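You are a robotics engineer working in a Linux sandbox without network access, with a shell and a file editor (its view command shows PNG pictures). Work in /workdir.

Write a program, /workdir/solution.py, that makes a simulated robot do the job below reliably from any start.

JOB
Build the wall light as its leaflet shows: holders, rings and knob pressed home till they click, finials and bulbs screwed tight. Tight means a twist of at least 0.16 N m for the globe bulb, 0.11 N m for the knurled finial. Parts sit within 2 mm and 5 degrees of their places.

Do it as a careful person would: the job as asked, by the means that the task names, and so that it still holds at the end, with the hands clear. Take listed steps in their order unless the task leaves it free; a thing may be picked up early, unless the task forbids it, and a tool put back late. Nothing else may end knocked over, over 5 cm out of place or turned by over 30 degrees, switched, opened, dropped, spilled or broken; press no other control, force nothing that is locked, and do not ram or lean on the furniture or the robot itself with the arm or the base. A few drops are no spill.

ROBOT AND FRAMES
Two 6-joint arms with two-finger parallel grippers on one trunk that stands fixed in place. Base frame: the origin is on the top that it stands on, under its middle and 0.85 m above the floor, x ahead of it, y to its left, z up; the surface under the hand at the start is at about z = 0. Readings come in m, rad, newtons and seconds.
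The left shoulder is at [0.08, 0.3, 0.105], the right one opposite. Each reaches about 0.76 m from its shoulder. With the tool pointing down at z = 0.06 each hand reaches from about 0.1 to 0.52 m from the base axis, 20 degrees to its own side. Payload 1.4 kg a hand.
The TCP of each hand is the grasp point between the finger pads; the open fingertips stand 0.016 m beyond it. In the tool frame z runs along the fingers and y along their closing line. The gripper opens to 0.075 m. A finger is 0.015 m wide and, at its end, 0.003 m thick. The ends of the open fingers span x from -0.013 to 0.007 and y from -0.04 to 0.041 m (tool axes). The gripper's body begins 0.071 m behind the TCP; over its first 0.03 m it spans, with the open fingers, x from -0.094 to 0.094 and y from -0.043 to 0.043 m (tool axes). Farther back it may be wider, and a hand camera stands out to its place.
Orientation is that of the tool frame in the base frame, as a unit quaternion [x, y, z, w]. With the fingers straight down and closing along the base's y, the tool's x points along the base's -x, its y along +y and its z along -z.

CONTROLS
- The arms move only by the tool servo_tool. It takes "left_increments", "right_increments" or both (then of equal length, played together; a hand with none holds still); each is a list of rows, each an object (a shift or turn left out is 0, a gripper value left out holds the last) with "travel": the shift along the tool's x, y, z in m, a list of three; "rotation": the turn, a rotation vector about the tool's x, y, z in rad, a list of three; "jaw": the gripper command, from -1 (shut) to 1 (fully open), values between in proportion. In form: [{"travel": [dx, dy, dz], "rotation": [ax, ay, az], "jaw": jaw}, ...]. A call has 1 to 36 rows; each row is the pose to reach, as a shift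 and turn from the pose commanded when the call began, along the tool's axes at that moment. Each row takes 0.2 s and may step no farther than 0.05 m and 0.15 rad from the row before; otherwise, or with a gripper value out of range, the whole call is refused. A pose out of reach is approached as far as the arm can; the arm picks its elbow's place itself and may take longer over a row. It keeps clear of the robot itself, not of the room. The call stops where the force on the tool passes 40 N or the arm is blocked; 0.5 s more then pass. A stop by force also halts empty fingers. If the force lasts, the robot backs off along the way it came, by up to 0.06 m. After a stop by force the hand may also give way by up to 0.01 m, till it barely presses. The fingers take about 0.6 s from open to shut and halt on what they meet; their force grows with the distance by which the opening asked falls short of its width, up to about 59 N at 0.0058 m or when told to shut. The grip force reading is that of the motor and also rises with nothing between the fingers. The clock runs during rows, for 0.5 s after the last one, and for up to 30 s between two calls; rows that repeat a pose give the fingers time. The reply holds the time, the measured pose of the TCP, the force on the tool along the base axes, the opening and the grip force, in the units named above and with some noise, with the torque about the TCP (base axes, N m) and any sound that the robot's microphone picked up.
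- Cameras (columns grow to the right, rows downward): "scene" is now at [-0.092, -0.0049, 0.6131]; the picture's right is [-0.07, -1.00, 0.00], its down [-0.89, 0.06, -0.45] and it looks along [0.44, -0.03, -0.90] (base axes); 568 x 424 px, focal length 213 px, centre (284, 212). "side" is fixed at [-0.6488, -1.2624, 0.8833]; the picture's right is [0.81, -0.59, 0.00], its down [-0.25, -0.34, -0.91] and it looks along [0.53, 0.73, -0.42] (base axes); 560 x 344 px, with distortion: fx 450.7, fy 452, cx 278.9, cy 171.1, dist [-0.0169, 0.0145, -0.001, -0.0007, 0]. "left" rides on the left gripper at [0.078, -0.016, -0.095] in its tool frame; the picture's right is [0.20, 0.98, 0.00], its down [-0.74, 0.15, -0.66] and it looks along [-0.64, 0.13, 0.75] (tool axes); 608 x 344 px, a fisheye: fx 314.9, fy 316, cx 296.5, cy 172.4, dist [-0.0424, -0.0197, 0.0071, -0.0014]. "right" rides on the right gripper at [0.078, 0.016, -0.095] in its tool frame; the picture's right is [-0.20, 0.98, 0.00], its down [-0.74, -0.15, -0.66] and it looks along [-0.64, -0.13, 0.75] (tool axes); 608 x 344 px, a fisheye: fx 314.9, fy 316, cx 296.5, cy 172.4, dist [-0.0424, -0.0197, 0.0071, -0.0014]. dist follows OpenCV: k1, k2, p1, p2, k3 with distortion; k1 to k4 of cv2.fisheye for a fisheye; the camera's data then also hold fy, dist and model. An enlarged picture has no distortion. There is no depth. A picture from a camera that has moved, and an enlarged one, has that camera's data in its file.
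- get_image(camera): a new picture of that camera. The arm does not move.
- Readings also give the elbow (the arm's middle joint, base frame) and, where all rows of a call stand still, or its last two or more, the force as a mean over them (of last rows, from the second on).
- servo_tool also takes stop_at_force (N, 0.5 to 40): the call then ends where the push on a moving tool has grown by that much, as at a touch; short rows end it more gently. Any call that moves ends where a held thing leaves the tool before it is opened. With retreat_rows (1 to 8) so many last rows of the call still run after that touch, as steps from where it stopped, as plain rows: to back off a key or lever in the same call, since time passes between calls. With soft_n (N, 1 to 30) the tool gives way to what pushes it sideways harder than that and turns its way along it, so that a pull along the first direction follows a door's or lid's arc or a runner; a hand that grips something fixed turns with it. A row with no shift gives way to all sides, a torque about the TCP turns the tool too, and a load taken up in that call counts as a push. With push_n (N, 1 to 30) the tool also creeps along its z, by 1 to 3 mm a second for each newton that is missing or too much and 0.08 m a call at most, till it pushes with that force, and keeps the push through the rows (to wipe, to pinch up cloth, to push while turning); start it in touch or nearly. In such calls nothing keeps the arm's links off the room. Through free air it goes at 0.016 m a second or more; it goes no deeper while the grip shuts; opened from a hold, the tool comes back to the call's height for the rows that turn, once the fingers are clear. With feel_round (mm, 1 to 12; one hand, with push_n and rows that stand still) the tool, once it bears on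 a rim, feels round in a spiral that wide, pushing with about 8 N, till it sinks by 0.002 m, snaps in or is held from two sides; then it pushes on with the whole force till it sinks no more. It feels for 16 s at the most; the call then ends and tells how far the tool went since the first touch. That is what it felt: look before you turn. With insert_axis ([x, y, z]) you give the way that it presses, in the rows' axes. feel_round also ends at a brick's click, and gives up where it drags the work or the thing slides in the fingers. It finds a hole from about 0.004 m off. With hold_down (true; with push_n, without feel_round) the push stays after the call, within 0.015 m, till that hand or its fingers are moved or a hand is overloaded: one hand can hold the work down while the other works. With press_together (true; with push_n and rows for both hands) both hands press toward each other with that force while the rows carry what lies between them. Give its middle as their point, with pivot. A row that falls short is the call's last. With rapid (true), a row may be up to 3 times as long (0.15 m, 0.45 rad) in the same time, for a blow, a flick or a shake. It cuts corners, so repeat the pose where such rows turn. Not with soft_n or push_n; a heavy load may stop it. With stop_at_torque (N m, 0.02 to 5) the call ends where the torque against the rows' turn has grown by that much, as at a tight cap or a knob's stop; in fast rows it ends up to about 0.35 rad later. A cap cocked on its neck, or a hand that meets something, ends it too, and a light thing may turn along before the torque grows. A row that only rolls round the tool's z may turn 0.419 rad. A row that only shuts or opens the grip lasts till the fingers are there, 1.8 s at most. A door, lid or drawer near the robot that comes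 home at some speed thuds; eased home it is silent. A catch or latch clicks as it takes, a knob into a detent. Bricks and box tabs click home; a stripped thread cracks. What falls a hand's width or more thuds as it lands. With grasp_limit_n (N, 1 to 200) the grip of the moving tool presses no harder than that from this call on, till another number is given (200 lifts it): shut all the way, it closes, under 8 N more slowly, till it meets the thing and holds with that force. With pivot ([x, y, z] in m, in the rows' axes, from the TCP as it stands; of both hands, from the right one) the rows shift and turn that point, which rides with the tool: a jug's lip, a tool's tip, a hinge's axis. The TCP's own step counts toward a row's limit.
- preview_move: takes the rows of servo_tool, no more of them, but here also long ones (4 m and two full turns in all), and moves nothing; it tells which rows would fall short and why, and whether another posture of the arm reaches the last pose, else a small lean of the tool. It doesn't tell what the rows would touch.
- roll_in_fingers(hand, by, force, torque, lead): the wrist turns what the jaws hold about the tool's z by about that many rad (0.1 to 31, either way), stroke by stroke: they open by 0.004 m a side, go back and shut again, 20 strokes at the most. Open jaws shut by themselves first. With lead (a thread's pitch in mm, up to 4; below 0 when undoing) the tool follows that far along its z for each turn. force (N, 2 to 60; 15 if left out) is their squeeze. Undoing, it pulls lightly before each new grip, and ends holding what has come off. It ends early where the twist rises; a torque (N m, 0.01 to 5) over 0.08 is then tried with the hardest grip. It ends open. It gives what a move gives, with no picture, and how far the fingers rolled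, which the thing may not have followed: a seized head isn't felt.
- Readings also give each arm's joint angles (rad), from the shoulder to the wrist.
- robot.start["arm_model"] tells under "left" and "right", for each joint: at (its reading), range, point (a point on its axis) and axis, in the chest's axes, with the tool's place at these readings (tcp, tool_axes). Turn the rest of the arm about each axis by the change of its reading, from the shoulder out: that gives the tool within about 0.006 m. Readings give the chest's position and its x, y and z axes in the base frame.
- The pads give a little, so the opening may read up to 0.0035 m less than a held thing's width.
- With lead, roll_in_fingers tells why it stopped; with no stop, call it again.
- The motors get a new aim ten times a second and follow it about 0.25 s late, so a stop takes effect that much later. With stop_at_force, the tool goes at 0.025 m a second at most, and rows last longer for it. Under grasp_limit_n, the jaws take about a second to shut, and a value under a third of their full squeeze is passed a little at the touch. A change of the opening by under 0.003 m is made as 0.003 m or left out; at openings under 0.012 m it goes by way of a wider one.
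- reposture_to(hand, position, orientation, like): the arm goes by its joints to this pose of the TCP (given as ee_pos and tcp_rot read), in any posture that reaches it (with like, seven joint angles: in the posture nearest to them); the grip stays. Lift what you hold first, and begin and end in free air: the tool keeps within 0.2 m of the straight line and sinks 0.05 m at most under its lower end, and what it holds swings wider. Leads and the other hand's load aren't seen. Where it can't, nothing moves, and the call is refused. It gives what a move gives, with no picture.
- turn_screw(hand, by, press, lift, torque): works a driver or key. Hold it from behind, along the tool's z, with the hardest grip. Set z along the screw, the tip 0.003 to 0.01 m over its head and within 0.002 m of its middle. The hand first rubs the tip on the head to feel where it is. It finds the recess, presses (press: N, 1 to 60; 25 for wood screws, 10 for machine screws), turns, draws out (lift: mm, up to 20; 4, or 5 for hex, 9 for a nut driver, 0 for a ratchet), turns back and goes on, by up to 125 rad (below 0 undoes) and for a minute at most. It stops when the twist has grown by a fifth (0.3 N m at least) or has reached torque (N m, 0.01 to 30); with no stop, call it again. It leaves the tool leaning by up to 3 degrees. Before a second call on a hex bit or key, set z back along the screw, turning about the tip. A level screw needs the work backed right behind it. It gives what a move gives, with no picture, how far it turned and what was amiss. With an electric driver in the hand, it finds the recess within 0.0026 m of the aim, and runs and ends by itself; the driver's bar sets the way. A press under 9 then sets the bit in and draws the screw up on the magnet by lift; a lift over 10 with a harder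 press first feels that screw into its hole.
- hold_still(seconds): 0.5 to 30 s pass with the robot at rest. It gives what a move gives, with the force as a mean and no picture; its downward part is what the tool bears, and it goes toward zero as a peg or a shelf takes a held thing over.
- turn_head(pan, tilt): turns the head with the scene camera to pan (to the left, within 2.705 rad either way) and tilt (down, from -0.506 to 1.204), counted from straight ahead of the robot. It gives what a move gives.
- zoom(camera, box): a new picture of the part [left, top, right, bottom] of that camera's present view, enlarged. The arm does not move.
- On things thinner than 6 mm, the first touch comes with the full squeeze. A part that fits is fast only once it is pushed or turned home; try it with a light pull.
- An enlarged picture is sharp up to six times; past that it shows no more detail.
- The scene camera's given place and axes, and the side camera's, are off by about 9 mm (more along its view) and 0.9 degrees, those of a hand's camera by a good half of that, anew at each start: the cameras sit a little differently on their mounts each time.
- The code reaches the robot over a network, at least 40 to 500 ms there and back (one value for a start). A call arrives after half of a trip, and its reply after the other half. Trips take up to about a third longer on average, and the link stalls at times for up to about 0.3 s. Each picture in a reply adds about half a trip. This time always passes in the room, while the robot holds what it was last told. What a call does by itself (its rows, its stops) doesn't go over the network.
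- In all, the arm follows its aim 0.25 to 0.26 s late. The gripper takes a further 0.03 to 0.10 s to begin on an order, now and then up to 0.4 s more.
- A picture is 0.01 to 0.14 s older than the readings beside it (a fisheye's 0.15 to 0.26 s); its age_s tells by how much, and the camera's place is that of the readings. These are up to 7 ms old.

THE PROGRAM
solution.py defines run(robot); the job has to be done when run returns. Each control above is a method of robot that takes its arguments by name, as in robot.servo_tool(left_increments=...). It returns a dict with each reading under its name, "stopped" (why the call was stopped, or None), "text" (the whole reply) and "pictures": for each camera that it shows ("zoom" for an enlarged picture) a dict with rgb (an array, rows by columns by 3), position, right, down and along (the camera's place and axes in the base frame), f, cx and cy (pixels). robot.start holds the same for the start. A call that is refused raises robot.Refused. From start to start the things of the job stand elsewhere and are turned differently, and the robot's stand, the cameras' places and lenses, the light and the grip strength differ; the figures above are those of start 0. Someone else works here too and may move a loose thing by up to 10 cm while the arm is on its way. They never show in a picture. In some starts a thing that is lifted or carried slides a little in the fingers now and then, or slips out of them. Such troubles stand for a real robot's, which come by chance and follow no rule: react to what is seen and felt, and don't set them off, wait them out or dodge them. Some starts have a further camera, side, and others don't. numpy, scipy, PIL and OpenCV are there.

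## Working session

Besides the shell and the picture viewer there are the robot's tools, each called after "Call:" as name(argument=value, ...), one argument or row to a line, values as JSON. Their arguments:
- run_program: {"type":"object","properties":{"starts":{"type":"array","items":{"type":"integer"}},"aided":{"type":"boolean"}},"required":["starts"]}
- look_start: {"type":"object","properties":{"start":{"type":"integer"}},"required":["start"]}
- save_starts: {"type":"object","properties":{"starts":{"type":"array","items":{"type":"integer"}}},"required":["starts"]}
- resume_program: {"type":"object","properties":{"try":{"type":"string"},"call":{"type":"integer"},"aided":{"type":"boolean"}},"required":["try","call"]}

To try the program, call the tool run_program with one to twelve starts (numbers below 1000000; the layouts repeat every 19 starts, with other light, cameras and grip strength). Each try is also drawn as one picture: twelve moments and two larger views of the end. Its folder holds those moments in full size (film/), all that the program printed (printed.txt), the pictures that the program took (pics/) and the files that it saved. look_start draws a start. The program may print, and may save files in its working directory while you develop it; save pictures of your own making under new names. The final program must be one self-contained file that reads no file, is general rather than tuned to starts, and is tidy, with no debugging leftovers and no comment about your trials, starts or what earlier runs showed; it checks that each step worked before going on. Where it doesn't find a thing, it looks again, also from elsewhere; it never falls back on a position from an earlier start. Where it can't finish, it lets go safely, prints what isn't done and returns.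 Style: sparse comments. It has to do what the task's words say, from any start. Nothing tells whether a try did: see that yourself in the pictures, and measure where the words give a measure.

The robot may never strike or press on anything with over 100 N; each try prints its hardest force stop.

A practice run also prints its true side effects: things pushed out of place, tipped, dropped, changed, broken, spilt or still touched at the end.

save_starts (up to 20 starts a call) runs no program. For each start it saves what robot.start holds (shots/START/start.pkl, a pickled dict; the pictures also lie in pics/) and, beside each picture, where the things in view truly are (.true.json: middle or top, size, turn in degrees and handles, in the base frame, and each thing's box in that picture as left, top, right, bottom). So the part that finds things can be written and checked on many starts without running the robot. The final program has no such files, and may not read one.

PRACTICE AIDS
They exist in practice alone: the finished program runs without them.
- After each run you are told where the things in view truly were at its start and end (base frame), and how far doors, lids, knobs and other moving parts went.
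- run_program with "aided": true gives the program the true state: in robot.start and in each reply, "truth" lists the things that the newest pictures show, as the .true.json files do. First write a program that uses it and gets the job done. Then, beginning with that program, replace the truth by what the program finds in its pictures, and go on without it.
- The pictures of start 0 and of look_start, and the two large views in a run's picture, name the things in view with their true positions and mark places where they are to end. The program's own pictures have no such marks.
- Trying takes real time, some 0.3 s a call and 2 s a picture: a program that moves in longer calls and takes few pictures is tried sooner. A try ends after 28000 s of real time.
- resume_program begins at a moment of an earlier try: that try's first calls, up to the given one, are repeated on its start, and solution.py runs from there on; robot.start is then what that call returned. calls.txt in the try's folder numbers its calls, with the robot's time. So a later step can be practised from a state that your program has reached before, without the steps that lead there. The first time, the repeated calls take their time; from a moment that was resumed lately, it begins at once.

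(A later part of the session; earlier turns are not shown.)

```bash
cd /workdir && sed -n 165,363p src/b_vision.py; sed -n 1,25p src/c_parts.py
```

```text
        self.turned.append((profile, cue, vec(*at, 0), step))
        return self

    def block(self, low, high):
        self.solids.append(('block', vec(*low), vec(*high)))
        return self

    def tube(self, inner, outer, low, high, at=(0, 0)):
        self.solids.append(('tube', vec(*at), inner, outer, low, high))
        return self

    def ball(self, r, z, at=(0, 0)):
        self.solids.append(('ball', vec(*at, z), r))
        return self

    def add(self, other, x=0.0, y=0.0, z=0.0, edges=True):
        d = vec(x, y, z)
        if edges:
            self.fixed += [(g[0] + d,) + g[1:] for g in other.fixed]
            self.turned += [(profile + (0, z), c, at + (x, y, 0), step) for profile, c, at, step in other.turned]
        for s in other.solids:
            self.solids.append((s[0], s[1] + d, s[2] + d) if s[0] == 'block' else (s[0], s[1] + d, s[2])
                               if s[0] == 'ball' else (s[0], s[1] + d[:2], s[2], s[3], s[4] + z, s[5] + z))
        return self

    def hides(self, points, eye):
        rays = eye - points
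        length = np.linalg.norm(rays, axis=1)
        rays = rays / length[:, None] + 1e-9
        hidden = np.zeros(len(points), bool)
        slack = 0.0003

        def slab(low, high, axis):
            a, b = (low + slack - points[:, axis]) / rays[:, axis], (high - slack - points[:, axis]) / rays[:, axis]
            return np.minimum(a, b), np.maximum(a, b)

        def within(centre, r):
            o, d = points[:, :len(centre)] - centre, rays[:, :len(centre)]
            a, b = (d * d).sum(1), (o * d).sum(1)
            disc = b * b - a * ((o * o).sum(1) - r * r)
            root = np.sqrt(np.maximum(disc, 0))
            return np.where(disc > 0, (-b - root) / a, 9), np.where(disc > 0, (-b + root) / a, -9)

        for s in self.solids:
            if s[0] == 'block':
                spans = [slab(s[1][k], s[2][k], k) for k in range(3)]
            elif s[0] == 'ball':
                spans = [within(s[1], s[2] - slack)]
            else:
                spans = [slab(s[4], s[5], 2), within(s[1], s[3] - slack)]
            first = np.max([a for a, _ in spans] + [0 * length], 0)
            last = np.min([b for _, b in spans] + [length], 0)
            hit = last > first
            if s[0] == 'tube' and s[2] > 0:
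                a, b = within(s[1], s[2] + slack)
                hit &= (first < a) | (last > b)
            hidden |= hit
        return hidden

    def edges(self, eye):
        """Points, tangents, inward directions and cues of the edges seen from eye."""
        groups = list(self.fixed)
        for profile, cue, at, step in self.turned:
            e = eye - at
            far, bearing = math.hypot(e[0], e[1]) + 1e-9, math.atan2(e[1], e[0])
            for (r0, z0), (r1, z1) in zip(profile[:-1], profile[1:]):
                span = math.hypot(r1 - r0, z1 - z0)
                nr, nz = (z1 - z0) / span, (r0 - r1) / span
                c = (nr * r0 - nz * (e[2] - z0)) / (nr * far + 1e-12)
                if abs(c) >= 0.995:
                    continue
                n = max(1, round(span / step))
                s = (np.arange(n)[:, None] + 0.5) / n
                for a in (bearing + math.acos(c), bearing - math.acos(c)):
                    out = heading(a)
                    groups.append((at + out * (r0 + s * (r1 - r0)) + EZ * (z0 + s * (z1 - z0)),
                                   np.tile(unit(out * (r1 - r0) + EZ * (z1 - z0)), (n, 1)),
                                   np.tile(-out * nr - EZ * nz, (n, 1)), np.tile(cue, (n, 1)), *np.zeros((2, n, 3))))
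        points, tangents, inward, cues, front, back = (np.concatenate(g) for g in zip(*groups))
        seen = np.flatnonzero((((eye - points) * front).sum(1) >= 0) != (((eye - points) * back).sum(1) > 0))
        seen = seen[~self.hides(points[seen], eye)]
        return points[seen], tangents[seen], inward[seen], cues[seen]


class Trace:
    """The visible edges of a shape in a picture; C is the shape's pose in the camera's frame."""

    def __init__(self, view, shape, C, cover=None, clip=True):
        eye = inv(C)[:3, 3]
        points, tangents, inward, cues = shape.edges(eye)
        inside = apply(C, points)
        uv = view.pixels(inside)
        keep = inside[:, 2] > 0.02
        if clip:
            keep &= view.usable(uv)
        for other, D in cover or ():
            keep &= ~other.hides(apply(inv(D), inside), inv(D)[:3, 3])
        t = view.pixels(apply(C, points + 1e-4 * tangents)) - uv
        normal = np.c_[-t[:, 1], t[:, 0]] / (np.linalg.norm(t, axis=1)[:, None] + 1e-12)
        normal *= np.where(((view.pixels(apply(C, points + 1e-4 * inward)) - uv) * normal).sum(1) < 0, -1, 1)[:, None]
        self.view, self.total = view, len(points)
        self.points, self.uv, self.normal, self.cues = points[keep], uv[keep], normal[keep], cues[keep]

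    def search(self, reach):
        """Offsets along the normals to the likeliest edges, and their contrast."""
        steps = np.arange(-math.ceil(reach) - 2, math.ceil(reach) + 3, 1.0)
        along = np.c_[self.normal[:, 1], -self.normal[:, 0]]
        grid = self.uv[:, None] + steps[None, :, None] * self.normal[:, None]
        tone = self.view.tone()
        rows = sum(sample(tone, grid + k * along[:, None]) for k in (-1.2, 0, 1.2)) / 3
        rise = rows[:, 2:] - rows[:, :-2]
        free = ~self.cues.any(1)
        g = np.where(free[:, None], 0.6 * np.linalg.norm(rise, axis=2), np.einsum('nsc,nc->ns', rise, self.cues))
        g = g * self.view.usable(grid[:, 1:-1], 0)
        peak = (g[:, 1:-1] >= g[:, :-2]) & (g[:, 1:-1] > g[:, 2:])
        score = np.sqrt(np.clip(g[:, 1:-1], 0, 0.4)) * peak * np.exp(-0.5 * (steps[2:-2] / reach) ** 2)
        k, i = score.argmax(1), np.arange(len(g))
        a, b, c = g[i, k], g[i, k + 1], g[i, k + 2]
        offset = steps[k + 2] + np.clip(0.5 * (a - c) / np.minimum(a - 2 * b + c, -1e-6), -1, 1)
        return offset, np.where(score[i, k] > 0, b, 0)

    def slopes(self, C):
        """How the edges move along their normals as the shape shifts and turns in its own frame."""
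        p = apply(C, self.points)
        n = self.view.f / p[:, 2:] * np.c_[self.normal, -(self.normal * p[:, :2]).sum(1) / p[:, 2]] @ C[:3, :3]
        return np.c_[n, np.cross(self.points, n)]


def seek(view, shape, C, spread, cover=None, tries=3000, best=4):
    """The likeliest poses near C; spread's columns are the twists by which C may be off."""
    trace = Trace(view, shape, C, cover, clip=False)
    if len(trace.points) < 8:
        return []
    rng = np.random.default_rng(len(trace.points))
    pick = rng.permutation(len(trace.points))[:260]
    points, cues = trace.points[pick].astype(np.float32), trace.cues[pick]
    ways = np.round(np.arctan2(trace.normal[pick, 1], trace.normal[pick, 0]) / (math.pi / 8)).astype(int) % 16
    kinds, kind = np.unique(cues, axis=0, return_inverse=True)
    moves = np.sqrt(np.median(((trace.slopes(C) @ spread) ** 2).sum(1)))

    def score(twists, slack):
        R = (C[:3, :3] @ Rotation.from_rotvec(twists[:, 3:]).as_matrix()).astype(np.float32)
        uv = view.pixels(points @ R.transpose(0, 2, 1) + apply(C, twists[:, :3]).astype(np.float32)[:, None])
        seen = view.usable(uv)
        ij = (np.where(seen[..., None], uv + 1, 0) / 2).astype(int)
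        maps = np.array([view.response(c, slack) for c in kinds])
        hits = maps[kind.ravel(), ways, ij[..., 1], ij[..., 0]] / 255
        return np.where(seen, hits, 0.25).mean(1)

    z = rng.normal(size=(tries, spread.shape[1]))
    z[0] = 0
    scale = 1.0
    for count in (40, 20, 10, best):
        slack = min((2, 4, 8), key=lambda s: abs(s - 0.3 * moves * scale))
        value = score(z @ spread.T, slack) - 0.003 * (z * z).sum(1)
        kept = []
        for i in np.argsort(-value)[:600]:
            if not kept or ((z[kept] - z[i]) ** 2).sum(1).min() > 0.1:
                kept.append(i)
                if len(kept) == count:
                    break
        leaders = z[kept]
        scale *= 0.42
        z = np.r_[leaders, np.repeat(leaders, tries // (2 * len(kept)), 0)]
        z[len(kept):] += scale * rng.normal(size=z[len(kept):].shape)
    return [C @ twist(spread @ v) for v in leaders]


class Fit:
    """A shape's pose C in the camera's frame, drawn to the picture's edges but held near a guess."""

    def __init__(self, view, shape, C, guess, spread, cover=None, reaches=(7, 5, 3, 2, 2)):
        self.view, self.C, self.quality, self.count, self.info = view, C, 0.0, 0, np.zeros((6, 6))
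        stiffness = np.linalg.inv(spread @ spread.T + 1e-13 * np.eye(6))
        for reach in reaches:
            trace = Trace(view, shape, self.C, cover)
            if len(trace.points) < 12:
                self.quality = 0.0
                return
            offset, contrast = trace.search(reach)
            J, away, step = trace.slopes(self.C), untwist(inv(guess) @ self.C), np.zeros(6)
            sure = np.clip((contrast - 0.03) / 0.1, 0, 1) * 2 / reach
            for _ in range(4):
                weight = sure / (1 + ((offset - J @ step) / (0.3 * reach)) ** 2) ** 2
                self.info = J.T @ (J * weight[:, None])
                step = np.linalg.solve(self.info + stiffness, J.T @ (weight * offset) - stiffness @ away)
            self.C = self.C @ twist(step)
            good = (abs(offset - J @ step) < 1.2) & (contrast > 0.05)
            self.quality, self.count = good.sum() / max(len(good), 0.35 * trace.total), int(good.sum())
        self.T = view.T @ self.C


def find(view, shape, T, spread, cover=None, tries=3000, best=4):
    """The best fit of a shape thought to be at T, or None."""
    C, spread = inv(view.T) @ T, view.doubt(T, spread)
    starts = seek(view, shape, C, spread, cover, tries, best) if tries else []
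    fits = [Fit(view, shape, D, C, spread, cover) for D in starts + [C]]
    fit = max(fits, key=lambda f: f.quality)
    return fit if fit.quality > 0 else None


# ------------------------------------------------------------------- parts

MM = 0.001
SEATS, STUDS, SHAFT = [(x, 0.013) for x in (-0.08, 0.0, 0.08)], [(x, 0.013) for x in (-0.04, 0.04)], (0.0, -0.033)
TRAY_FLOOR, SLAB_TOP, SEAT_FLOOR, SEAT_TOP, SHAFT_TOP, BOX_TOP, STUD_TOP = 0.005, 0.02, 0.0225, 0.032, 0.0345, 0.041, 0.053


def mm(*v):
    return np.array(v, float) * MM


def board_shape(covered=False):
    s = Shape().block(mm(-135, -50, 4), mm(135, 50, 18)).block(mm(-133, -48, 2), mm(133, 48, 20))
    for e in (-75, -45, -15, 15, 45, 75):
        out, up = 0.002 * math.cos(e * RAD), 0.002 * math.sin(e * RAD)
        s.oblong(0.133 + out, 0.048 + out, (0.018 if e > 0 else 0.004) + up, -GREEN, trim=0.006,
                 between=((e - 15) * RAD, (e + 15) * RAD))
    s.circle(0.0138, 0.0218, GREEN, SHAFT).oblong(0.116, 0.024, 0.0204, BLUE, 0.013)
    if covered:
        return s.block(mm(-116, -11, 0), mm(116, 37, 41))
    s.oblong(0.116, 0.024, BOX_TOP, BLUE, 0.013).oblong(0.113, 0.021, BOX_TOP, -BLUE, 0.013)
    for y in (-9.5, 35.5):
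        s.block(mm(-116, y - 1.5, 0), mm(116, y + 1.5, 41))
```

```bash
cd /workdir && cat src/d_arm.py src/e_space.py
```

```text
# -------------------------------------------------------------------- arms

class Trouble(Exception):
    pass


def fisheye_pixel(lens, d):
    r = math.hypot(d[0], d[1]) + 1e-9
    a = math.atan2(r, d[2])
    a *= 1 + sum(k * a ** (2 * i + 2) for i, k in enumerate(lens['dist']))
    return vec(lens['f'] * a * d[0] / r + lens['cx'], lens['fy'] * a * d[1] / r + lens['cy'])


class Arm:
    """Moves one arm in true coordinates; its reading errors are learnt with its own camera."""
    PLAY = vec(2.6, 0.7, 0.5, 0.7, 0.8, 1.2) * 1e-3
    DRAG = vec(4, 6, 7.5, 5.5, 5, 5) * 1e-3
    STIFF = vec(80, 80, 80, 10, 10, 10)
    # joint offsets, sag per N m, the mount's twist and the camera's twist
    USUAL = np.r_[np.zeros(6), 0, 6e-4, 1.5e-3, 4.5e-3, 0.011, 0, 0, 0, -0.004, 0, -0.014, 0, np.zeros(6)]
    DOUBT = np.r_[0.012, 0.012, 0.016, 0.05, 0.035, 0.04, 1e-6, 4e-4, 1.5e-3, 2e-3, 3e-3, 1e-6,
                  0.015, 0.011, 0.005, 0.007, 0.009, 0.01, 0.004, 0.004, 0.006, 0.006, 0.006, 0.004]

    def __init__(self, robot, name):
        self.robot, self.name = robot, name
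        self.chain = Chain(robot.start['arm_model'][name], vec(*robot.start['chest position']))
        self.lens = robot.start['pictures'][name]
        self.q, self.slack, self.bias = None, np.zeros(6), np.zeros(6)
        self.held, self.hold, self.gap, self.heard, self.refused = None, None, 0.075, '', []
        self.note(robot.start)
        self.command = self.chain.fk(self.q)
        self.plain_eye = inv(self.command) @ camera_pose(self.lens)
        self.sights, self.cov, self.wood = [], np.diag(self.DOUBT ** 2), WOOD
        self.adopt(self.USUAL.copy())

    def adopt(self, x):
        self.x = x
        self.mount = pose(p=self.chain.base) @ twist(x[12:18]) @ pose(p=-self.chain.base)
        self.unmount, self.eye = inv(self.mount), twist(x[18:]) @ self.plain_eye
        self.foot = shift(*apply(self.mount, self.chain.base)[:2])

    def note(self, reply):
        get = lambda key: reply[f'{self.name}_{key}']
        q = self.chain.ik(pose(Rotation.from_quat(get('tcp_rot')).as_matrix(), get('ee_pos')))
        self.moved_to(vec(*get('joint angles'))[self.chain.used] if q is None else q)
        self.reply, self.opening = reply, get('opening')
        self.force, self.torque = vec(*get('ft_force')), vec(*get('ft_torque'))

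    def moved_to(self, q):
        if self.q is not None:
            self.slack = np.clip(self.slack + (q - self.q) / (self.PLAY + 0.001), -1, 1)
        self.q = q

    def bent(self, q, slack=0.0):
        return q + self.x[:6] + self.x[6:12] * self.chain.weight(q) - self.PLAY * slack

    def pose_at(self, q, slack=0.0):
        return self.mount @ self.chain.fk(self.bent(q, slack))

    @property
    def tool(self):
        return self.pose_at(self.q, self.slack)

    def solve(self, T, margin=0.03):
        """The joint readings at which the tool is truly at T, or None."""
        q = self.chain.ik(self.unmount @ T)
        if q is None or self.chain.margin(q - self.x[:6]) < margin - 0.02:
            return None
        q = q - self.x[:6]
        q = q - self.x[6:12] * self.chain.weight(q)
        return q if self.chain.margin(q) >= margin else None

    def sensitivity(self, q, slack=0.0):
        """The camera's pose and its twist, about the origin, for each number of the model."""
        points, axes, T = self.chain.axes(self.bent(q, slack))
        joints = adjoint(self.mount) @ np.c_[np.cross(points, axes), axes].T
        T = self.mount @ T
        return T @ self.eye, np.c_[joints, joints * self.chain.weight(q),
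                                   adjoint(self.mount @ pose(p=self.chain.base)), adjoint(T)]

    def learn(self, fit, T=None):
        """Refits the model with one more sight of a thing at T, or of the fingers."""
        floor = vec(4, 4, 4, 30, 20, 15) * 1e-4 if T is not None else vec(4, 2, 5, 20, 20, 20) * 1e-4
        weight = np.linalg.inv(4 * np.linalg.inv(fit.info + np.eye(6)) + np.diag(floor ** 2))
        self.sights.append((fit.view.q, fit.view.slack, fit.C, T, weight))
        for _ in range(3):
            H, b = np.diag(self.DOUBT ** -2.0), (self.USUAL - self.x) / self.DOUBT ** 2
            for q, slack, C, T, weight in self.sights:
                if T is None:
                    error, A = untwist(self.eye @ C), np.eye(6, 24, 18)
                else:
                    camera, A = self.sensitivity(q, slack)
                    error, A = untwist(inv(T) @ camera @ C), adjoint(inv(T)) @ A
                H, b = H + A.T @ weight @ A, b - A.T @ weight @ error
            self.cov = np.linalg.inv(H)
            self.adopt(self.x + self.cov @ b)

    def look(self, point, radius):
        """An enlarged picture of the ball round point, with the fingers masked."""
        d = apply(inv(self.tool @ self.eye), point)
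        centre = np.clip(fisheye_pixel(self.lens, d), (12, 4), (596, 340))
        half = min(max(self.lens['f'] * math.atan(radius / norm(d)), 50), 210)
        size = np.minimum((half, 0.6 * half), np.minimum(centre, vec(608, 344) - centre))
        box = [int(round(v)) for v in np.r_[centre - size, centre + size]]
        view = View(self.robot.zoom(camera=self.name, box=box)['pictures']['zoom'])
        q = self.chain.ik(view.told @ inv(self.plain_eye))
        if q is not None:
            self.moved_to(q)
        view.q, view.slack, view.wood = self.q, self.slack, self.wood
        view.T, A = self.sensitivity(self.q, self.slack)
        repeat = adjoint(self.tool) * vec(4, 4, 4, 15, 15, 15) * 1e-4
        view.cov = A @ self.cov @ A.T + repeat @ repeat.T
        for corners in finger_hulls(self.opening):
            view.block(apply(view.T @ inv(self.eye), corners))
        return view

    def load(self):
        """Points of what the fingers hold, in the tool's frame, as balls of no size."""
        if self.held:
            return np.c_[apply(self.hold, self.held.kind.rim), np.zeros(len(self.held.kind.rim))]

    def play(self, poses, gap=None, **options):
        """Plays commanded poses, given as the arm reads them; tells why it stopped, if it did."""
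        if gap is not None:
            self.gap = min(max(gap, 0.0), 0.075)
        for first in range(0, len(poses), 36):
            batch, rows = poses[first:first + 36], []
            for T in batch:
                v = untwist(inv(self.command) @ T).round(7)
                rows.append({'travel': v[:3].tolist(), 'rotation': v[3:].tolist()})
                if gap is not None:
                    rows[-1]['jaw'] = self.gap / 0.0375 - 1
            reply = self.robot.servo_tool(**{self.name + '_increments': rows}, **options)
            self.command = batch[-1]
            self.note(reply)
            self.heard += reply['text'].lower()
            stopped = reply['stopped'] or ('out of reach' if 'out of reach' in reply['text'] else None)
            if stopped:
                self.relax()
                return stopped
        return None

    def relax(self):
        """Commands the pose that the arm is in."""
        self.command = self.chain.fk(self.q + self.bias)
        try:
            self.note(self.robot.reposture_to(hand=self.name, position=self.command[:3, 3].tolist(), orientation=Rotation
                                              .from_matrix(self.command[:3, :3]).as_quat().tolist()))
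        except self.robot.Refused:
            pass

    def spaced(self, path, pace):
        """Rows along joint waypoints, easing in and out."""
        path = [self.chain.ik(self.command)] + list(path)
        fine = np.array([path[0]] + [a + (b - a) * s for a, b in zip(path, path[1:])
                                     for s in np.linspace(0, 1, 2 + int(abs(b - a).max() / 0.02))[1:]])
        poses = [self.chain.fk(q) for q in fine]
        steps = [max(norm(B[:3, 3] - A[:3, 3]) / pace, norm(rot_of(A, B)) / 0.14) for A, B in zip(poses, poses[1:])]
        done = np.r_[0, np.cumsum(steps)] + 1e-9 * np.arange(len(poses))
        widths = [0.5] + [1] * math.ceil(done[-1] - 1.4) + [0.6, 0.3] if done[-1] > 1.4 else [1] * math.ceil(done[-1])
        marks = np.cumsum(widths) / sum(widths) * done[-1]
        return [self.chain.fk([np.interp(m, done, column) for column in fine.T]) for m in marks]

    def follow(self, path, rest=1, **options):
        """Runs through joint waypoints, leading the last one by the joints' drag."""
        last = path[-1] - ([self.q] + path)[-2]
        way = np.where(abs(last) > 0.03, np.sign(last), 0)
        self.slack = np.where(way, way, self.slack)
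        rows = self.spaced(path[:-1] + [path[-1] + self.bias + self.DRAG * way], 0.04)
        stopped = self.play(rows + rows[-1:] * rest, **options)
        return stopped or self.arrived(path[-1], way, 0.7)

    def arrived(self, goal, way, gain):
        """Learns the sag from a move through free air, unless something has held the arm back."""
        if abs(goal - self.q).max() > 0.06:
            self.relax()
            return 'held back'
        self.bias = (self.bias + gain * abs(way) * (goal - self.q)).clip(-0.04, 0.04)
        return None

    def glide(self, *poses, pace=0.012, push=0.0, free=True, rest=1, **options):
        """Moves in straight lines through true poses, leading each joint by its drag; push presses down at the end."""
        start, at, path, way = self.tool, self.q, [], np.zeros(6)
        for goal in poses:
            count = 1 + int(max(norm(goal[:3, 3] - start[:3, 3]) / 0.008, norm(rot_of(start, goal)) / 0.06))
            for k in range(count):
                want = self.solve(blend(start, goal, (k + 1) / count), 0.0)
                if want is None:
                    return 'out of reach'
                want = want + self.PLAY * self.slack
                want = want + self.PLAY * (np.clip(self.slack + (want - self.q) / 0.001, -1, 1) - self.slack)
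                way = np.where(abs(want - at) > 0.0008, np.sign(want - at), 0)
                path.append(want + self.bias + self.DRAG * way)
                at = np.where(way, want, at)
            start = goal
        if push:
            path.append(path[-1] - push * self.chain.jacobian(want)[2] / self.STIFF)
        rows = self.spaced(path, pace)
        stopped = self.play(rows + rows[-1:] * rest, **options)
        return stopped or (self.arrived(want, way, 0.6) if free else None)

    def settle(self, T, tolerance, point=0 * EZ, tries=4):
        """Brings a point of the tool to within tolerance, sideways, of where it is at T."""
        for _ in range(tries):
            off = apply(self.tool, point) - apply(T, point)
            if norm(off[:2]) < tolerance and abs(off[2]) < 0.0015 and norm(rot_of(self.tool, T)) < 0.008:
                break
            self.glide(T, rest=0)

    def grip(self, squeeze):
        self.play([self.command] * 2, 0.0, grasp_limit_n=squeeze)

    def open(self, gap):
        if abs(gap - self.gap) > 0.002:
            self.play([self.command], gap)


# --------------------------------------------------------------- clearance

def solid(T, half, round_xy=0.0, round_all=0.0, weight=1.0, wall=2.0):
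    """A rounded box or tube; the gap to it counts weight times, so that floors may be neared."""
    return np.r_[T[:3, :3].ravel(), T[:3, 3], half, round_xy, round_all, weight, wall / 2]


def slab(T, low, high, weight=1.0):
    return solid(T @ pose(p=(vec(*low) + high) / 2), (vec(*high) - low) / 2, weight=weight)


def drum(T, r, low, high, weight=1.0, wall=2.0):
    return solid(T @ shift(z=(low + high) / 2), (0, 0, (high - low) / 2), r, 0, weight, wall)


def rod(a, b, r):
    return solid(along_axis(b - a + 1e-9, (a + b) / 2), (0, 0, norm(b - a) / 2), 0, r)


def finger_points():
    points = []
    for z in (15.5, 12, 8, 3, -4, -13, -22, -33, -46, -60):
        back = np.interp(z, (-60, -45, 15.5), (-94, -62, -10))
        thick = np.interp(z, (-60, -41, -13, 13), (27, 19.5, 7.8, 3.2))
        for x in np.linspace(back, 6.5, 4 + int((6.5 - back) / 20)):
            points += [(x, 0, z), (x, thick, z)]
    return mm(*points)


FINGER = finger_points()
HAND = mm(*[(x, y, -86, 15) for x in (-80, -56, -32, -8) for y in (-29, 0, 29)],
          *[(-44, 0, z, 36) for z in (-122, -150, -178)], *[(x, 0, -122 + 0.1 * x, 15) for x in (5, 25, 45, 65)],
          (88, -14, -112, 19), (88, 14, -112, 19))


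class Space:
    """Solids to keep clear of."""
    FAR = 0.04

    def __init__(self, solids):
        s = np.array(solids, np.float32)
        self.turn, self.centre, self.half = s[:, :9].reshape(-1, 3, 3), s[:, 9:12], s[:, 12:15]
        self.round_xy, self.round_all, self.weight, self.wall = s[:, 15:].T
        size = self.half + self.round_all[:, None] + np.outer(self.round_xy, (1, 1, 0))
        size = (abs(self.turn) @ size[..., None])[..., 0] + self.FAR
        self.low, self.high = self.centre - size, self.centre + size

    def gap(self, balls):
        """The least gap to any of these balls (x, y, z, radius), up to FAR."""
        p, r = balls[:, :3].astype(np.float32), balls[:, 3:].astype(np.float32)
        near = np.flatnonzero(((p + r).max(0) > self.low).all(1) & ((p - r).min(0) < self.high).all(1))
        if not len(near):
            return self.FAR
        d = abs((p - self.centre[near, None]) @ self.turn[near]) - self.half[near, None]
        x, y, z = d[..., 0], d[..., 1], d[..., 2]
        flat = np.hypot(np.maximum(x, 0), np.maximum(y, 0)) + np.minimum(np.maximum(x, y), 0) - self.round_xy[near, None]
        flat = abs(flat + self.wall[near, None]) - self.wall[near, None]
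        d = np.hypot(np.maximum(flat, 0), np.maximum(z, 0)) + np.minimum(np.maximum(flat, z), 0) - r.T
        return min(self.FAR, float(((d.min(1) - self.round_all[near]) * self.weight[near]).min()))

    def hand_gap(self, arm, q, opening, load=None):
        """The gap round the arm at q, with load's balls (in the tool's frame) in its fingers."""
        shoulder, elbow, wrist, centre, T = arm.chain.frames(q + arm.x[:6])
        T, links = arm.mount @ T, apply(arm.mount, [shoulder, elbow, wrist, centre])
        tips = FINGER + (0, opening / 2, 0)
        tips = np.c_[np.r_[tips, tips * (1, -1, 1)], np.zeros(2 * len(tips))]
        balls = np.r_[HAND, tips] if load is None else np.r_[HAND, tips, load]
        balls[:, :3] = apply(T, balls[:, :3])
        upper = links[1] - links[0]
        d = balls[:, :3] - links[0]
        d -= np.outer(np.clip(d @ upper / (upper @ upper), 0, 1), upper)
        own = (np.linalg.norm(d, axis=1) - balls[:, 3]).min() - 0.04
        fore = [np.r_[links[2] + s * (links[1] - links[2]), 0.04] for s in (0, 0.3, 0.6)]
        return min(own, self.gap(balls[len(HAND):]), self.gap(np.r_[balls[:len(HAND)], fore]))


def arm_solids(arm):
    shoulder, elbow, wrist, centre, T = arm.chain.frames(arm.q + arm.x[:6])
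    p, T = apply(arm.mount, [shoulder, elbow, wrist, centre]), arm.mount @ T
    return [rod(a, b, 0.045) for a, b in zip(p, p[1:])] + [
        slab(T, mm(-94, -62, -170), mm(8, 62, -45)), slab(T, mm(-62, -58, -45), mm(8, 58, 16)),
        slab(T, mm(0, -35, -135), mm(107, 35, -93))]


def tucked(waist):
    return vec(waist, -0.1, 1.55, 1.3, math.pi / 2, 0)


def route(arm, space, goal, opening, load=None, margin=0.02):
    """Joint waypoints from where the arm is to goal, or None."""
    start, levers = arm.q, vec(0.4, 0.45, 0.35, 0.24, 0.2, 0.12)
    length = lambda a, b: norm((a - b) * levers)
    ends = [(q, min(margin, space.hand_gap(arm, q, opening, load)) - 0.001) for q in (start, goal)]
    known = {}

    def clear(a, b):
        key = a.tobytes(), b.tobytes()
        if key not in known:
            steps = np.linspace(0, 1, 2 + int(length(a, b) / 0.008))
            known[key] = all(
                space.hand_gap(arm, q, opening, load) >= min(margin, *(g + 0.2 * length(q, e) for e, g in ends))
                for q in (a + s * (b - a) for s in np.r_[steps[::7], steps]))
        return known[key]

    def exits(q):
        T = arm.pose_at(q)
        lifts = [arm.solve(S) for h in (0.03, 0.07) for S in (shift(z=h) @ T, T @ shift(z=-h))]
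        raised = [q - vec(0, a, b, 0, 0, 0) for a, b in ((0.12, 0), (0.28, 0), (0, 0.2), (0.15, 0.3))]
        return [q] + [v for v in lifts + raised + [tucked(q[0])] if arm.chain.margin(v) > 0.02]

    rng = np.random.default_rng(0)
    outs, ins = exits(start), exits(goal)
    middles = [tucked((start[0] + goal[0]) / 2) + rng.normal(size=6) * (0.3, 0.3, 0.3, 0.3, 0.4, 0.7) for _ in range(8)]
    paths = [[start, a, b, goal] for a in outs for b in ins]
    detours = [[start, a, m, b, goal] for m in middles if arm.chain.margin(m) > 0.05 for a in outs for b in ins]
    for group in (paths, detours):
        for path in sorted(group, key=lambda p: sum(length(a, b) + 0.01 * (a is not b) for a, b in zip(p, p[1:]))):
            if all(a is b or clear(a, b) for a, b in zip(path, path[1:])):
                return [b for a, b in zip(path, path[1:]) if a is not b]
    return None
```

```bash
cd /workdir && cat src/f_bench.py src/g_survey.py
```

```text
# ------------------------------------------------------------------- bench

def levelled(T, z=0.0):
    return shift(T[0, 3], T[1, 3], z) @ spin(math.atan2(T[1, 0], T[0, 0]))


def within(T, half, xy):
    return (abs((np.asarray(xy) - T[:2, 3]) @ T[:2, :2]) < half).all(-1)


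class Thing:
    """A part; place is its pose on the board once it is fitted."""

    def __init__(self, fit):
        self.kind, self.place, self.sure = fit.kind, None, False
        self.seen(fit)

    def seen(self, fit):
        self.T, self.score, self.sharpness = fit.T, fit.score, fit.view.f / norm(fit.C[:3, 3])
        self.sure = self.sure or fit.sure

    @property
    def fitted(self):
        return self.place is not None

    @property
    def centre(self):
        return self.kind.centre(self.T)

    @property
    def upright(self):
        return self.T[2, 2] > 0.9

    def solids(self):
        if self.kind is PLATE:
            return [slab(self.T, mm(-120, -28, 0), mm(120, 28, 16), 2)]
        if self.kind is BULB:
            return [drum(self.T, 0.01, 0, 0.03), solid(self.T @ shift(z=0.05), (0, 0, 0), 0, 0.024)]
        return [drum(self.T, *d, wall=0.003 if self.kind is SHADE else 2.0) for d in self.kind.drums]


class Bench:
    """What is known of the bench: the board, the trays and the parts, in the frame that the board anchors."""

    def __init__(self, robot, arms):
        self.robot, self.arms = robot, arms
        self.lens = robot.start['pictures']['scene']
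        self.fix, self.wood, self.cov = np.eye(4), WOOD, np.zeros((6, 6))
        self.board, self.trays, self.things, self.surveyed = None, [], [], False

    def look(self, point=None, radius=0.0):
        """A picture from the head, enlarged round point."""
        if point is None:
            view = View(self.robot.get_image(camera='scene')['pictures']['scene'])
        else:
            d = apply(inv(self.fix @ camera_pose(self.lens)), point)
            centre = np.clip(self.lens['f'] * d[:2] / d[2] + (self.lens['cx'], self.lens['cy']), 30, (538, 394))
            size = np.minimum(self.lens['f'] * radius / d[2] * vec(1.34, 1), np.minimum(centre, vec(568, 424) - centre))
            box = [int(round(v)) for v in np.r_[centre - size, centre + size]]
            view = View(self.robot.zoom(camera='scene', box=box)['pictures']['zoom'])
        view.T, view.cov, view.wood = self.fix @ view.told, self.cov, self.wood
        self.mask(view)
        return view

    def mask(self, view, own=None):
        """Blocks out the robot."""
        view.block([0 * EZ], 0.066)
        for arm in self.arms:
            shoulder, elbow, wrist, centre, T = arm.chain.frames(arm.q + arm.x[:6])
            links, T = apply(arm.mount, [arm.chain.base - 0.08 * EZ, shoulder, elbow, wrist, centre]), arm.mount @ T
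            for k, radius in enumerate((0.045, 0.038, 0.05, 0.045)[:2 if arm is own else 4]):
                view.block(links[k:k + 2], radius + 0.004)
            if arm is not own:
                view.block(apply(T, np.r_[HAND[:, :3], mm((0, 45, 10), (0, -45, 10))]), 0.028)

    def find_board(self):
        """Finds the board from the head, and corrects that camera's pose by it."""
        wide = self.look()
        colour = wide.wood_colour()
        self.wood = wide.wood = self.wood if colour is None else colour
        seen, fits = [], []
        for T in board_guesses(wide):
            if all(norm(T[:3, 3] - p) > 0.06 for p in seen):
                seen.append(T[:3, 3])
                view = self.look(T[:3, 3], 0.17)
                spread = np.diag((0.012, 0.012, 0.008, 0.02, 0.02, 0.06))
                fits += filter(None, [find(view, BOARD, G, spread, tries=8000) for G in (T, T @ shift(y=0.026) @ spin(math.pi))])
                if any(f.quality > 0.6 for f in fits):
                    break
        fit = max(fits, key=lambda f: f.quality, default=None)
        if not fit or fit.quality < 0.45:
            return False
        doubt = adjoint(fit.view.T) * vec(0.005, 0.005, 0.008, 0.008, 0.008, 0.008)
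        prior, A = doubt @ doubt.T, adjoint(inv(fit.T))[2:5]
        noise = 4 * np.linalg.inv(fit.info + np.eye(6))[2:5, 2:5] + np.diag(vec(1, 4, 2) ** 2) * 1e-6
        gain = prior @ A.T @ np.linalg.inv(A @ prior @ A.T + noise)
        step = twist(-gain @ untwist(inv(levelled(fit.T)) @ fit.T)[2:5])
        self.fix, self.board = step @ self.fix, levelled(step @ fit.T)
        doubt = adjoint(self.board) * vec(0.001, 0.001, 0.0015, 0.004, 0.004, 0.002)
        self.cov = doubt @ doubt.T
        wide.T = self.fix @ wide.told
        self.find_trays(wide)
        return True

    def find_trays(self, wide):
        self.trays = []
        for side, (half, posts) in zip((1, -1), TRAYS):
            T = tray_guess(wide, half, lambda xy: side * (xy[..., 1] - self.board[1, 3]) > 0.1)
            fit = find(self.look(T[:3, 3], 0.16), tray_shape(half), T, np.diag((0.008, 0.008, 1e-4, 1e-4, 1e-4, 0.04)))
            self.trays.append((levelled(fit.T) if fit and fit.quality > 0.25 else T, half, posts))
        self.back = max(T[0, 3] + half[0] for T, half, _ in self.trays)
        self.ends = self.trays[1][0][1, 3] - self.trays[1][1][1], self.trays[0][0][1, 3] + self.trays[0][1][1]

    def floor(self, xy):
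        return TRAY_FLOOR if any(within(T, half, xy) for T, half, _ in self.trays) else 0.0

    def open_ground(self, xy):
        """Where loose parts may lie."""
        x, y = xy[..., 0], xy[..., 1]
        return ((x > -0.01) & (x < self.back + np.where(abs(y - self.board[1, 3]) < 0.17, 0.025, 0.005))
                & (y > self.ends[0] - np.where(x < 0.18, 0.06, 0.005)) & (y < self.ends[1] + np.where(x < 0.25, 0.06, 0.02))
                & ~within(self.board, (0.135, 0.05), xy) & ~sum(within(arm.foot, (0.045, 0.105), xy) for arm in self.arms).astype(bool))

    def move_board(self, T):
        self.board = T
        for thing in self.things:
            if thing.fitted:
                thing.T = T @ thing.place

    def assembly(self):
        """The board's shape with what is fitted to it."""
        fitted = [t for t in self.things if t.fitted]
        shape = board_shape(any(t.kind is PLATE for t in fitted))
        for thing in fitted:
            shape.add(thing.kind.shape, *thing.place[:3, 3])
        return shape

    def loose(self, kind=None):
        return [t for t in self.things if not t.fitted and kind in (None, t.kind)]

    def missing(self):
        return [k for k in (PLATE, *ROUND_KINDS) if sum(t.kind is k and t.score > 0.55 for t in self.things) < k.count]

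    def take_in(self, view, kinds, near=None, reach=0.0):
        """Adds the parts that a view shows; of two that claim one place, the better or closer seen stays."""
        allowed = lambda xy: self.open_ground(xy) & (near is None or np.linalg.norm(xy - near[:2], axis=-1) < reach)
        found = []
        if PLATE in kinds:
            fits = [rest_fit(view, PLATE, shift(z=self.floor(T[:2, 3])) @ T, 0.008, tries=2000)
                    for T in plate_guesses(view, allowed)]
            found += sorted((f for f in fits if f and f.score > 0.45), key=lambda f: -f.score)[:1]
        for kind in (k for k in ROUND_KINDS if k in kinds):
            taken = [(t.kind, t.T) for t in self.things if t.fitted or (t.kind not in kinds and t.score > 0.55)]
            taken += [(f.kind, f.T) for f in found if f.score > 0.65 or f.kind is PLATE]
            found += spot(view, kind, self.floor, allowed, taken)
        for fit in sorted(found, key=lambda f: f.score):
            new = Thing(fit)
            rivals = [t for t in self.loose() if self.clash(t, new)]
            if all(new.score + 0.15 * math.log(new.sharpness / t.sharpness) > t.score for t in rivals):
                self.things = [t for t in self.things if t not in rivals] + [new]
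        for kind in kinds:
            ranked = sorted((t for t in self.things if t.kind is kind), key=lambda t: -t.score - t.fitted)
            self.things = [t for t in self.things if t not in ranked[kind.count + 1:]]
        return found

    @staticmethod
    def clash(a, b):
        if PLATE in (a.kind, b.kind):
            plate, other = (a, b) if a.kind is PLATE else (b, a)
            return bool(within(plate.T, (0.12, 0.028), other.centre[:2]))
        return norm((a.centre - b.centre)[:2]) < (1.3 if a.kind is b.kind is BULB else 0.8) * (
            a.kind.radius + b.kind.radius) / (1 + (a.kind is b.kind is BULB) / 2)

    def furniture(self):
        """What stands on the bench besides the parts. Appliances stand behind the trays, and other things beside them."""
        world = np.eye(4)
        solids = [rod(0 * EZ, vec(*self.lens['position']), 0.05), drum(world, 0.06, 0, 0.04),
                  slab(world, (0.64, -1, 0), (1, 1, 0.8))]
        for arm in self.arms:
            solids.append(drum(arm.foot, 0.067, 0, 0.135, 2))
            solids += [slab(arm.foot, mm(-38, -y, 0), mm(38, y, z), 2) for y, z in ((127, 20), (106, 45), (85, 70), (64, 95))]
        if self.board is None:
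            return solids + [slab(world, (0.45, -1, 0), (1, 1, 0.2))]
        low, high = self.ends
        solids += [slab(world, (self.back + 0.025, -1, 0), (1, 1, 0.045)),
                   slab(world, (self.back + 0.025, -1, 0), (1, self.trays[0][0][1, 3] - 0.17, 0.1)),
                   slab(world, (self.back + 0.06, -1, 0), (1, 1, 0.1)),
                   slab(world, (self.back + 0.01, -1, 0), (1, low + 0.03, 0.25)),
                   slab(world, (self.back + 0.01, high + 0.03, 0), (1, 1, 0.25)),
                   slab(world, (0.2, -1, 0), (1, low - 0.004, 0.025)), slab(world, (0.2, high + 0.03, 0), (1, 1, 0.03)),
                   slab(world, (-1, high + 0.09, 0), (1, 1, 0.04)),
                   slab(self.board, mm(-135, -50, 0), mm(135, 50, 20), 2),
                   slab(self.board, mm(-116, -11, 0), mm(116, 37, 41), 2),
                   drum(self.board @ shift(*SHAFT), 0.003, 0, SHAFT_TOP)]
        solids += [drum(self.board @ shift(*at), 0.003, 0, STUD_TOP) for at in STUDS]
        return solids + [drum(T @ shift(x, y), r, 0, TRAY_FLOOR + h, 2) for T, _, posts in self.trays for x, y, r, h in posts]

    def space(self, arm, without=(), others=True):
        """What this arm has to keep clear of; till the parts are known, that is all that is low."""
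        solids = [slab(np.eye(4), (-1, -1, -0.1), (1, 1, 0.0 if self.surveyed else 0.085), 4 if self.surveyed else 1)]
        solids += [s for other in self.arms if others and other is not arm for s in arm_solids(other)]
        for T, (a, b), _ in self.trays:
            solids.append(slab(T, (-a, -b, 0), (a, b, TRAY_FLOOR), 4))
            solids += [slab(T @ spin(k * math.pi / 2), (w - 0.004, -d, 0), (w + 0.001, d, 0.012), 3)
                       for k, (w, d) in enumerate(((a, b), (b, a)) * 2)]
        return Space(solids + self.furniture() + [s for t in self.things if t not in without for s in t.solids()])


# ------------------------------------------------------------------ survey

class Surveyor:
    """Gets the arms about, learns their errors and finds the parts."""

    def __init__(self, robot):
        self.robot = robot
        self.arms = [Arm(robot, name) for name in ('left', 'right')]
        self.bench = Bench(robot, self.arms)
        self.rng = np.random.default_rng(0)

    def travel(self, arm, goal, margin=0.02, gap=None, rest=1):
        """Takes the arm round what is in its way; False where no way is found."""
        load = None if arm.held is None else arm.load()
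        space = self.bench.space(arm, [arm.held])
        for least in (margin, margin / 2):
            path = route(arm, space, goal, max(arm.opening, gap or 0), load, least)
            if path:
                return not arm.follow(path, rest=rest, gap=gap)
        return False

    def park(self, arm):
        goal = tucked(-1.6 if arm.name == 'left' else -1.3)
        if abs(arm.q - goal).max() > 0.1 and not self.travel(arm, goal, 0.03):
            raise Trouble(f'the {arm.name} arm finds no way to its rest')

    def make_room(self, arm):
        for other in self.arms:
            if other is not arm:
                self.park(other)

    def stand_over(self, arm, point, distance, axis=None):
        """Goes where the hand's camera sees point over the fingers: steeply, or aslant along an axis."""
        found = []
        for lean in np.arange(-20, 41, 10) * RAD:
            for yaw in np.arange(24) * math.pi / 12:
                for far in (distance, 1.3 * distance):
                    T = tool_pose(point, yaw, lean) @ pose(p=-arm.eye[:3, 3] - far * vec(-0.37, 0, 0.93))
                    q = arm.solve(T, 0.06)
                    if q is not None:
                        slant = 0 if axis is None else 3 * max(0, 0.5 - abs(T[:3, :3] @ vec(-0.37, 0, 0.93) @ axis))
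                        found.append((abs(lean + 0.15) + 2 * far / distance + 0.25 * abs(q - arm.q).max() + slant, q))
        space = self.bench.space(arm)
        clear = (q for _, q in sorted(found, key=lambda f: f[0]) if space.hand_gap(arm, q, 0.075) > 0.02)
        return any(self.travel(arm, q, gap=0.075, rest=2) for q in itertools.islice(clear, 3))

    def view_from_hand(self, arm, point, radius):
        view = arm.look(point, radius)
        self.bench.mask(view, arm)
        return view

    def calibrate(self, arm, sights=11):
        """Looks at the board from the postures that tell most about the arm's errors."""
        bench, rng = self.bench, self.rng
        self.make_room(arm)
        space, centre = bench.space(arm), apply(bench.board, mm(0, 5, 20))
        postures = []
        for _ in range(20000):
            steep, bearing = rng.uniform(0.1, 0.95), rng.uniform(0, 2 * math.pi)
            sight = heading(bearing) * math.sin(steep) - EZ * math.cos(steep)
            aim = unit((rng.uniform(-0.45, -0.25), rng.uniform(-0.3, 0.3), 1))
            R = rot(sight * rng.uniform(0, 2 * math.pi)) @ between(aim, sight)
            q = arm.solve(pose(R, centre - sight * rng.uniform(0.24, 0.4) - R @ arm.eye[:3, 3]), 0.08)
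            if q is not None and space.hand_gap(arm, q, 0.075) > 0.035:
                postures.append((q, adjoint(inv(bench.board)) @ arm.sensitivity(q)[1] / vec(6, 6, 8, 40, 25, 20)[:, None] * 1e4))
                if len(postures) == 200:
                    break
        good, colours = 0, []
        for _ in range(2 * sights):
            if good == sights or not postures:
                break
            worth = [np.linalg.slogdet(np.eye(6) + A @ arm.cov @ A.T)[1] - 0.25 * abs(q - arm.q).max() for q, A in postures]
            if not self.travel(arm, postures.pop(int(np.argmax(worth)))[0], 0.03, gap=0.075, rest=2):
                continue
            view = self.view_from_hand(arm, centre, 0.15)
            fit = find(view, BOARD, bench.board, 1e-4 * np.eye(6), tries=12000 if good < 3 else 2000)
            log('sight', arm.name, fit and round(fit.quality, 2), fit and untwist(inv(bench.board) @ fit.T) * 1e3)
            if fit and fit.quality > 0.45:
                arm.learn(fit, bench.board)
                colours.append(view.wood_colour())
                good += 1
                if good in (3, 6, 9):
                    self.view_fingers(arm, (0.075, 0.04, 0.015)[good // 3 - 1])
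        colours = [c for c in colours if c is not None]
        arm.wood = np.median(colours, 0) if colours else bench.wood
        log('model', arm.name, arm.x * 1e3, arm.wood)
        if good < 5:
            raise Trouble(f'the {arm.name} hand cannot see the board')

    def view_fingers(self, arm, gap):
        if abs(gap - arm.opening) > 0.003:
            arm.play([arm.command] * 4, gap)
        view = arm.look(apply(arm.tool, mm(0, 0, -5)), 0.03 + gap / 2)
        view.blocked[:], view.cov = 0, np.zeros((6, 6))
        fit = find(view, finger_shape(arm.opening), view.T @ inv(arm.eye), np.linalg.cholesky(arm.cov[18:, 18:]) * 1.5)
        log('fingers', fit and round(fit.quality, 2), fit and untwist(arm.eye @ fit.C) * 1e3)
        if fit and fit.quality > 0.5:
            arm.learn(fit)

    def patches(self):
        """Points that together cover the ground where parts may lie."""
        low, high = self.bench.ends
        return [vec(x, y, 0) for x in (0.33, 0.11) for y in np.linspace(high - 0.11, low + 0.11, 4)]

    def survey(self):
        bench = self.bench
        for arm in self.arms:
            self.park(arm)
        if not any(bench.find_board() for _ in range(3)):
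            raise Trouble('the backboard is not to be seen')
        log('board', bench.board[:3, 3], bench.fix, [T[:2] for T, _, _ in bench.trays])
        for arm in self.arms[::-1]:
            self.calibrate(arm)
        self.park(self.arms[0])
        for point in self.patches():
            bench.take_in(bench.look(point, 0.125), (PLATE, *ROUND_KINDS) if point[0] > 0.2 else ROUND_KINDS)
        self.search(self.arms[0])
        bench.surveyed = True

    def search(self, arm):
        """Looks with the hand where the head cannot see, till every part is found."""
        low, high = self.bench.ends
        for x, y in ((0.12, high - 0.07), (0.14, high - 0.22), (0.3, high - 0.08), (0.3, high - 0.2)):
            point = vec(x, y, 0.01)
            if self.stand_over(arm, point, 0.26):
                self.bench.take_in(self.view_from_hand(arm, point, 0.13), (PLATE, *ROUND_KINDS) if x > 0.2 else ROUND_KINDS)
```

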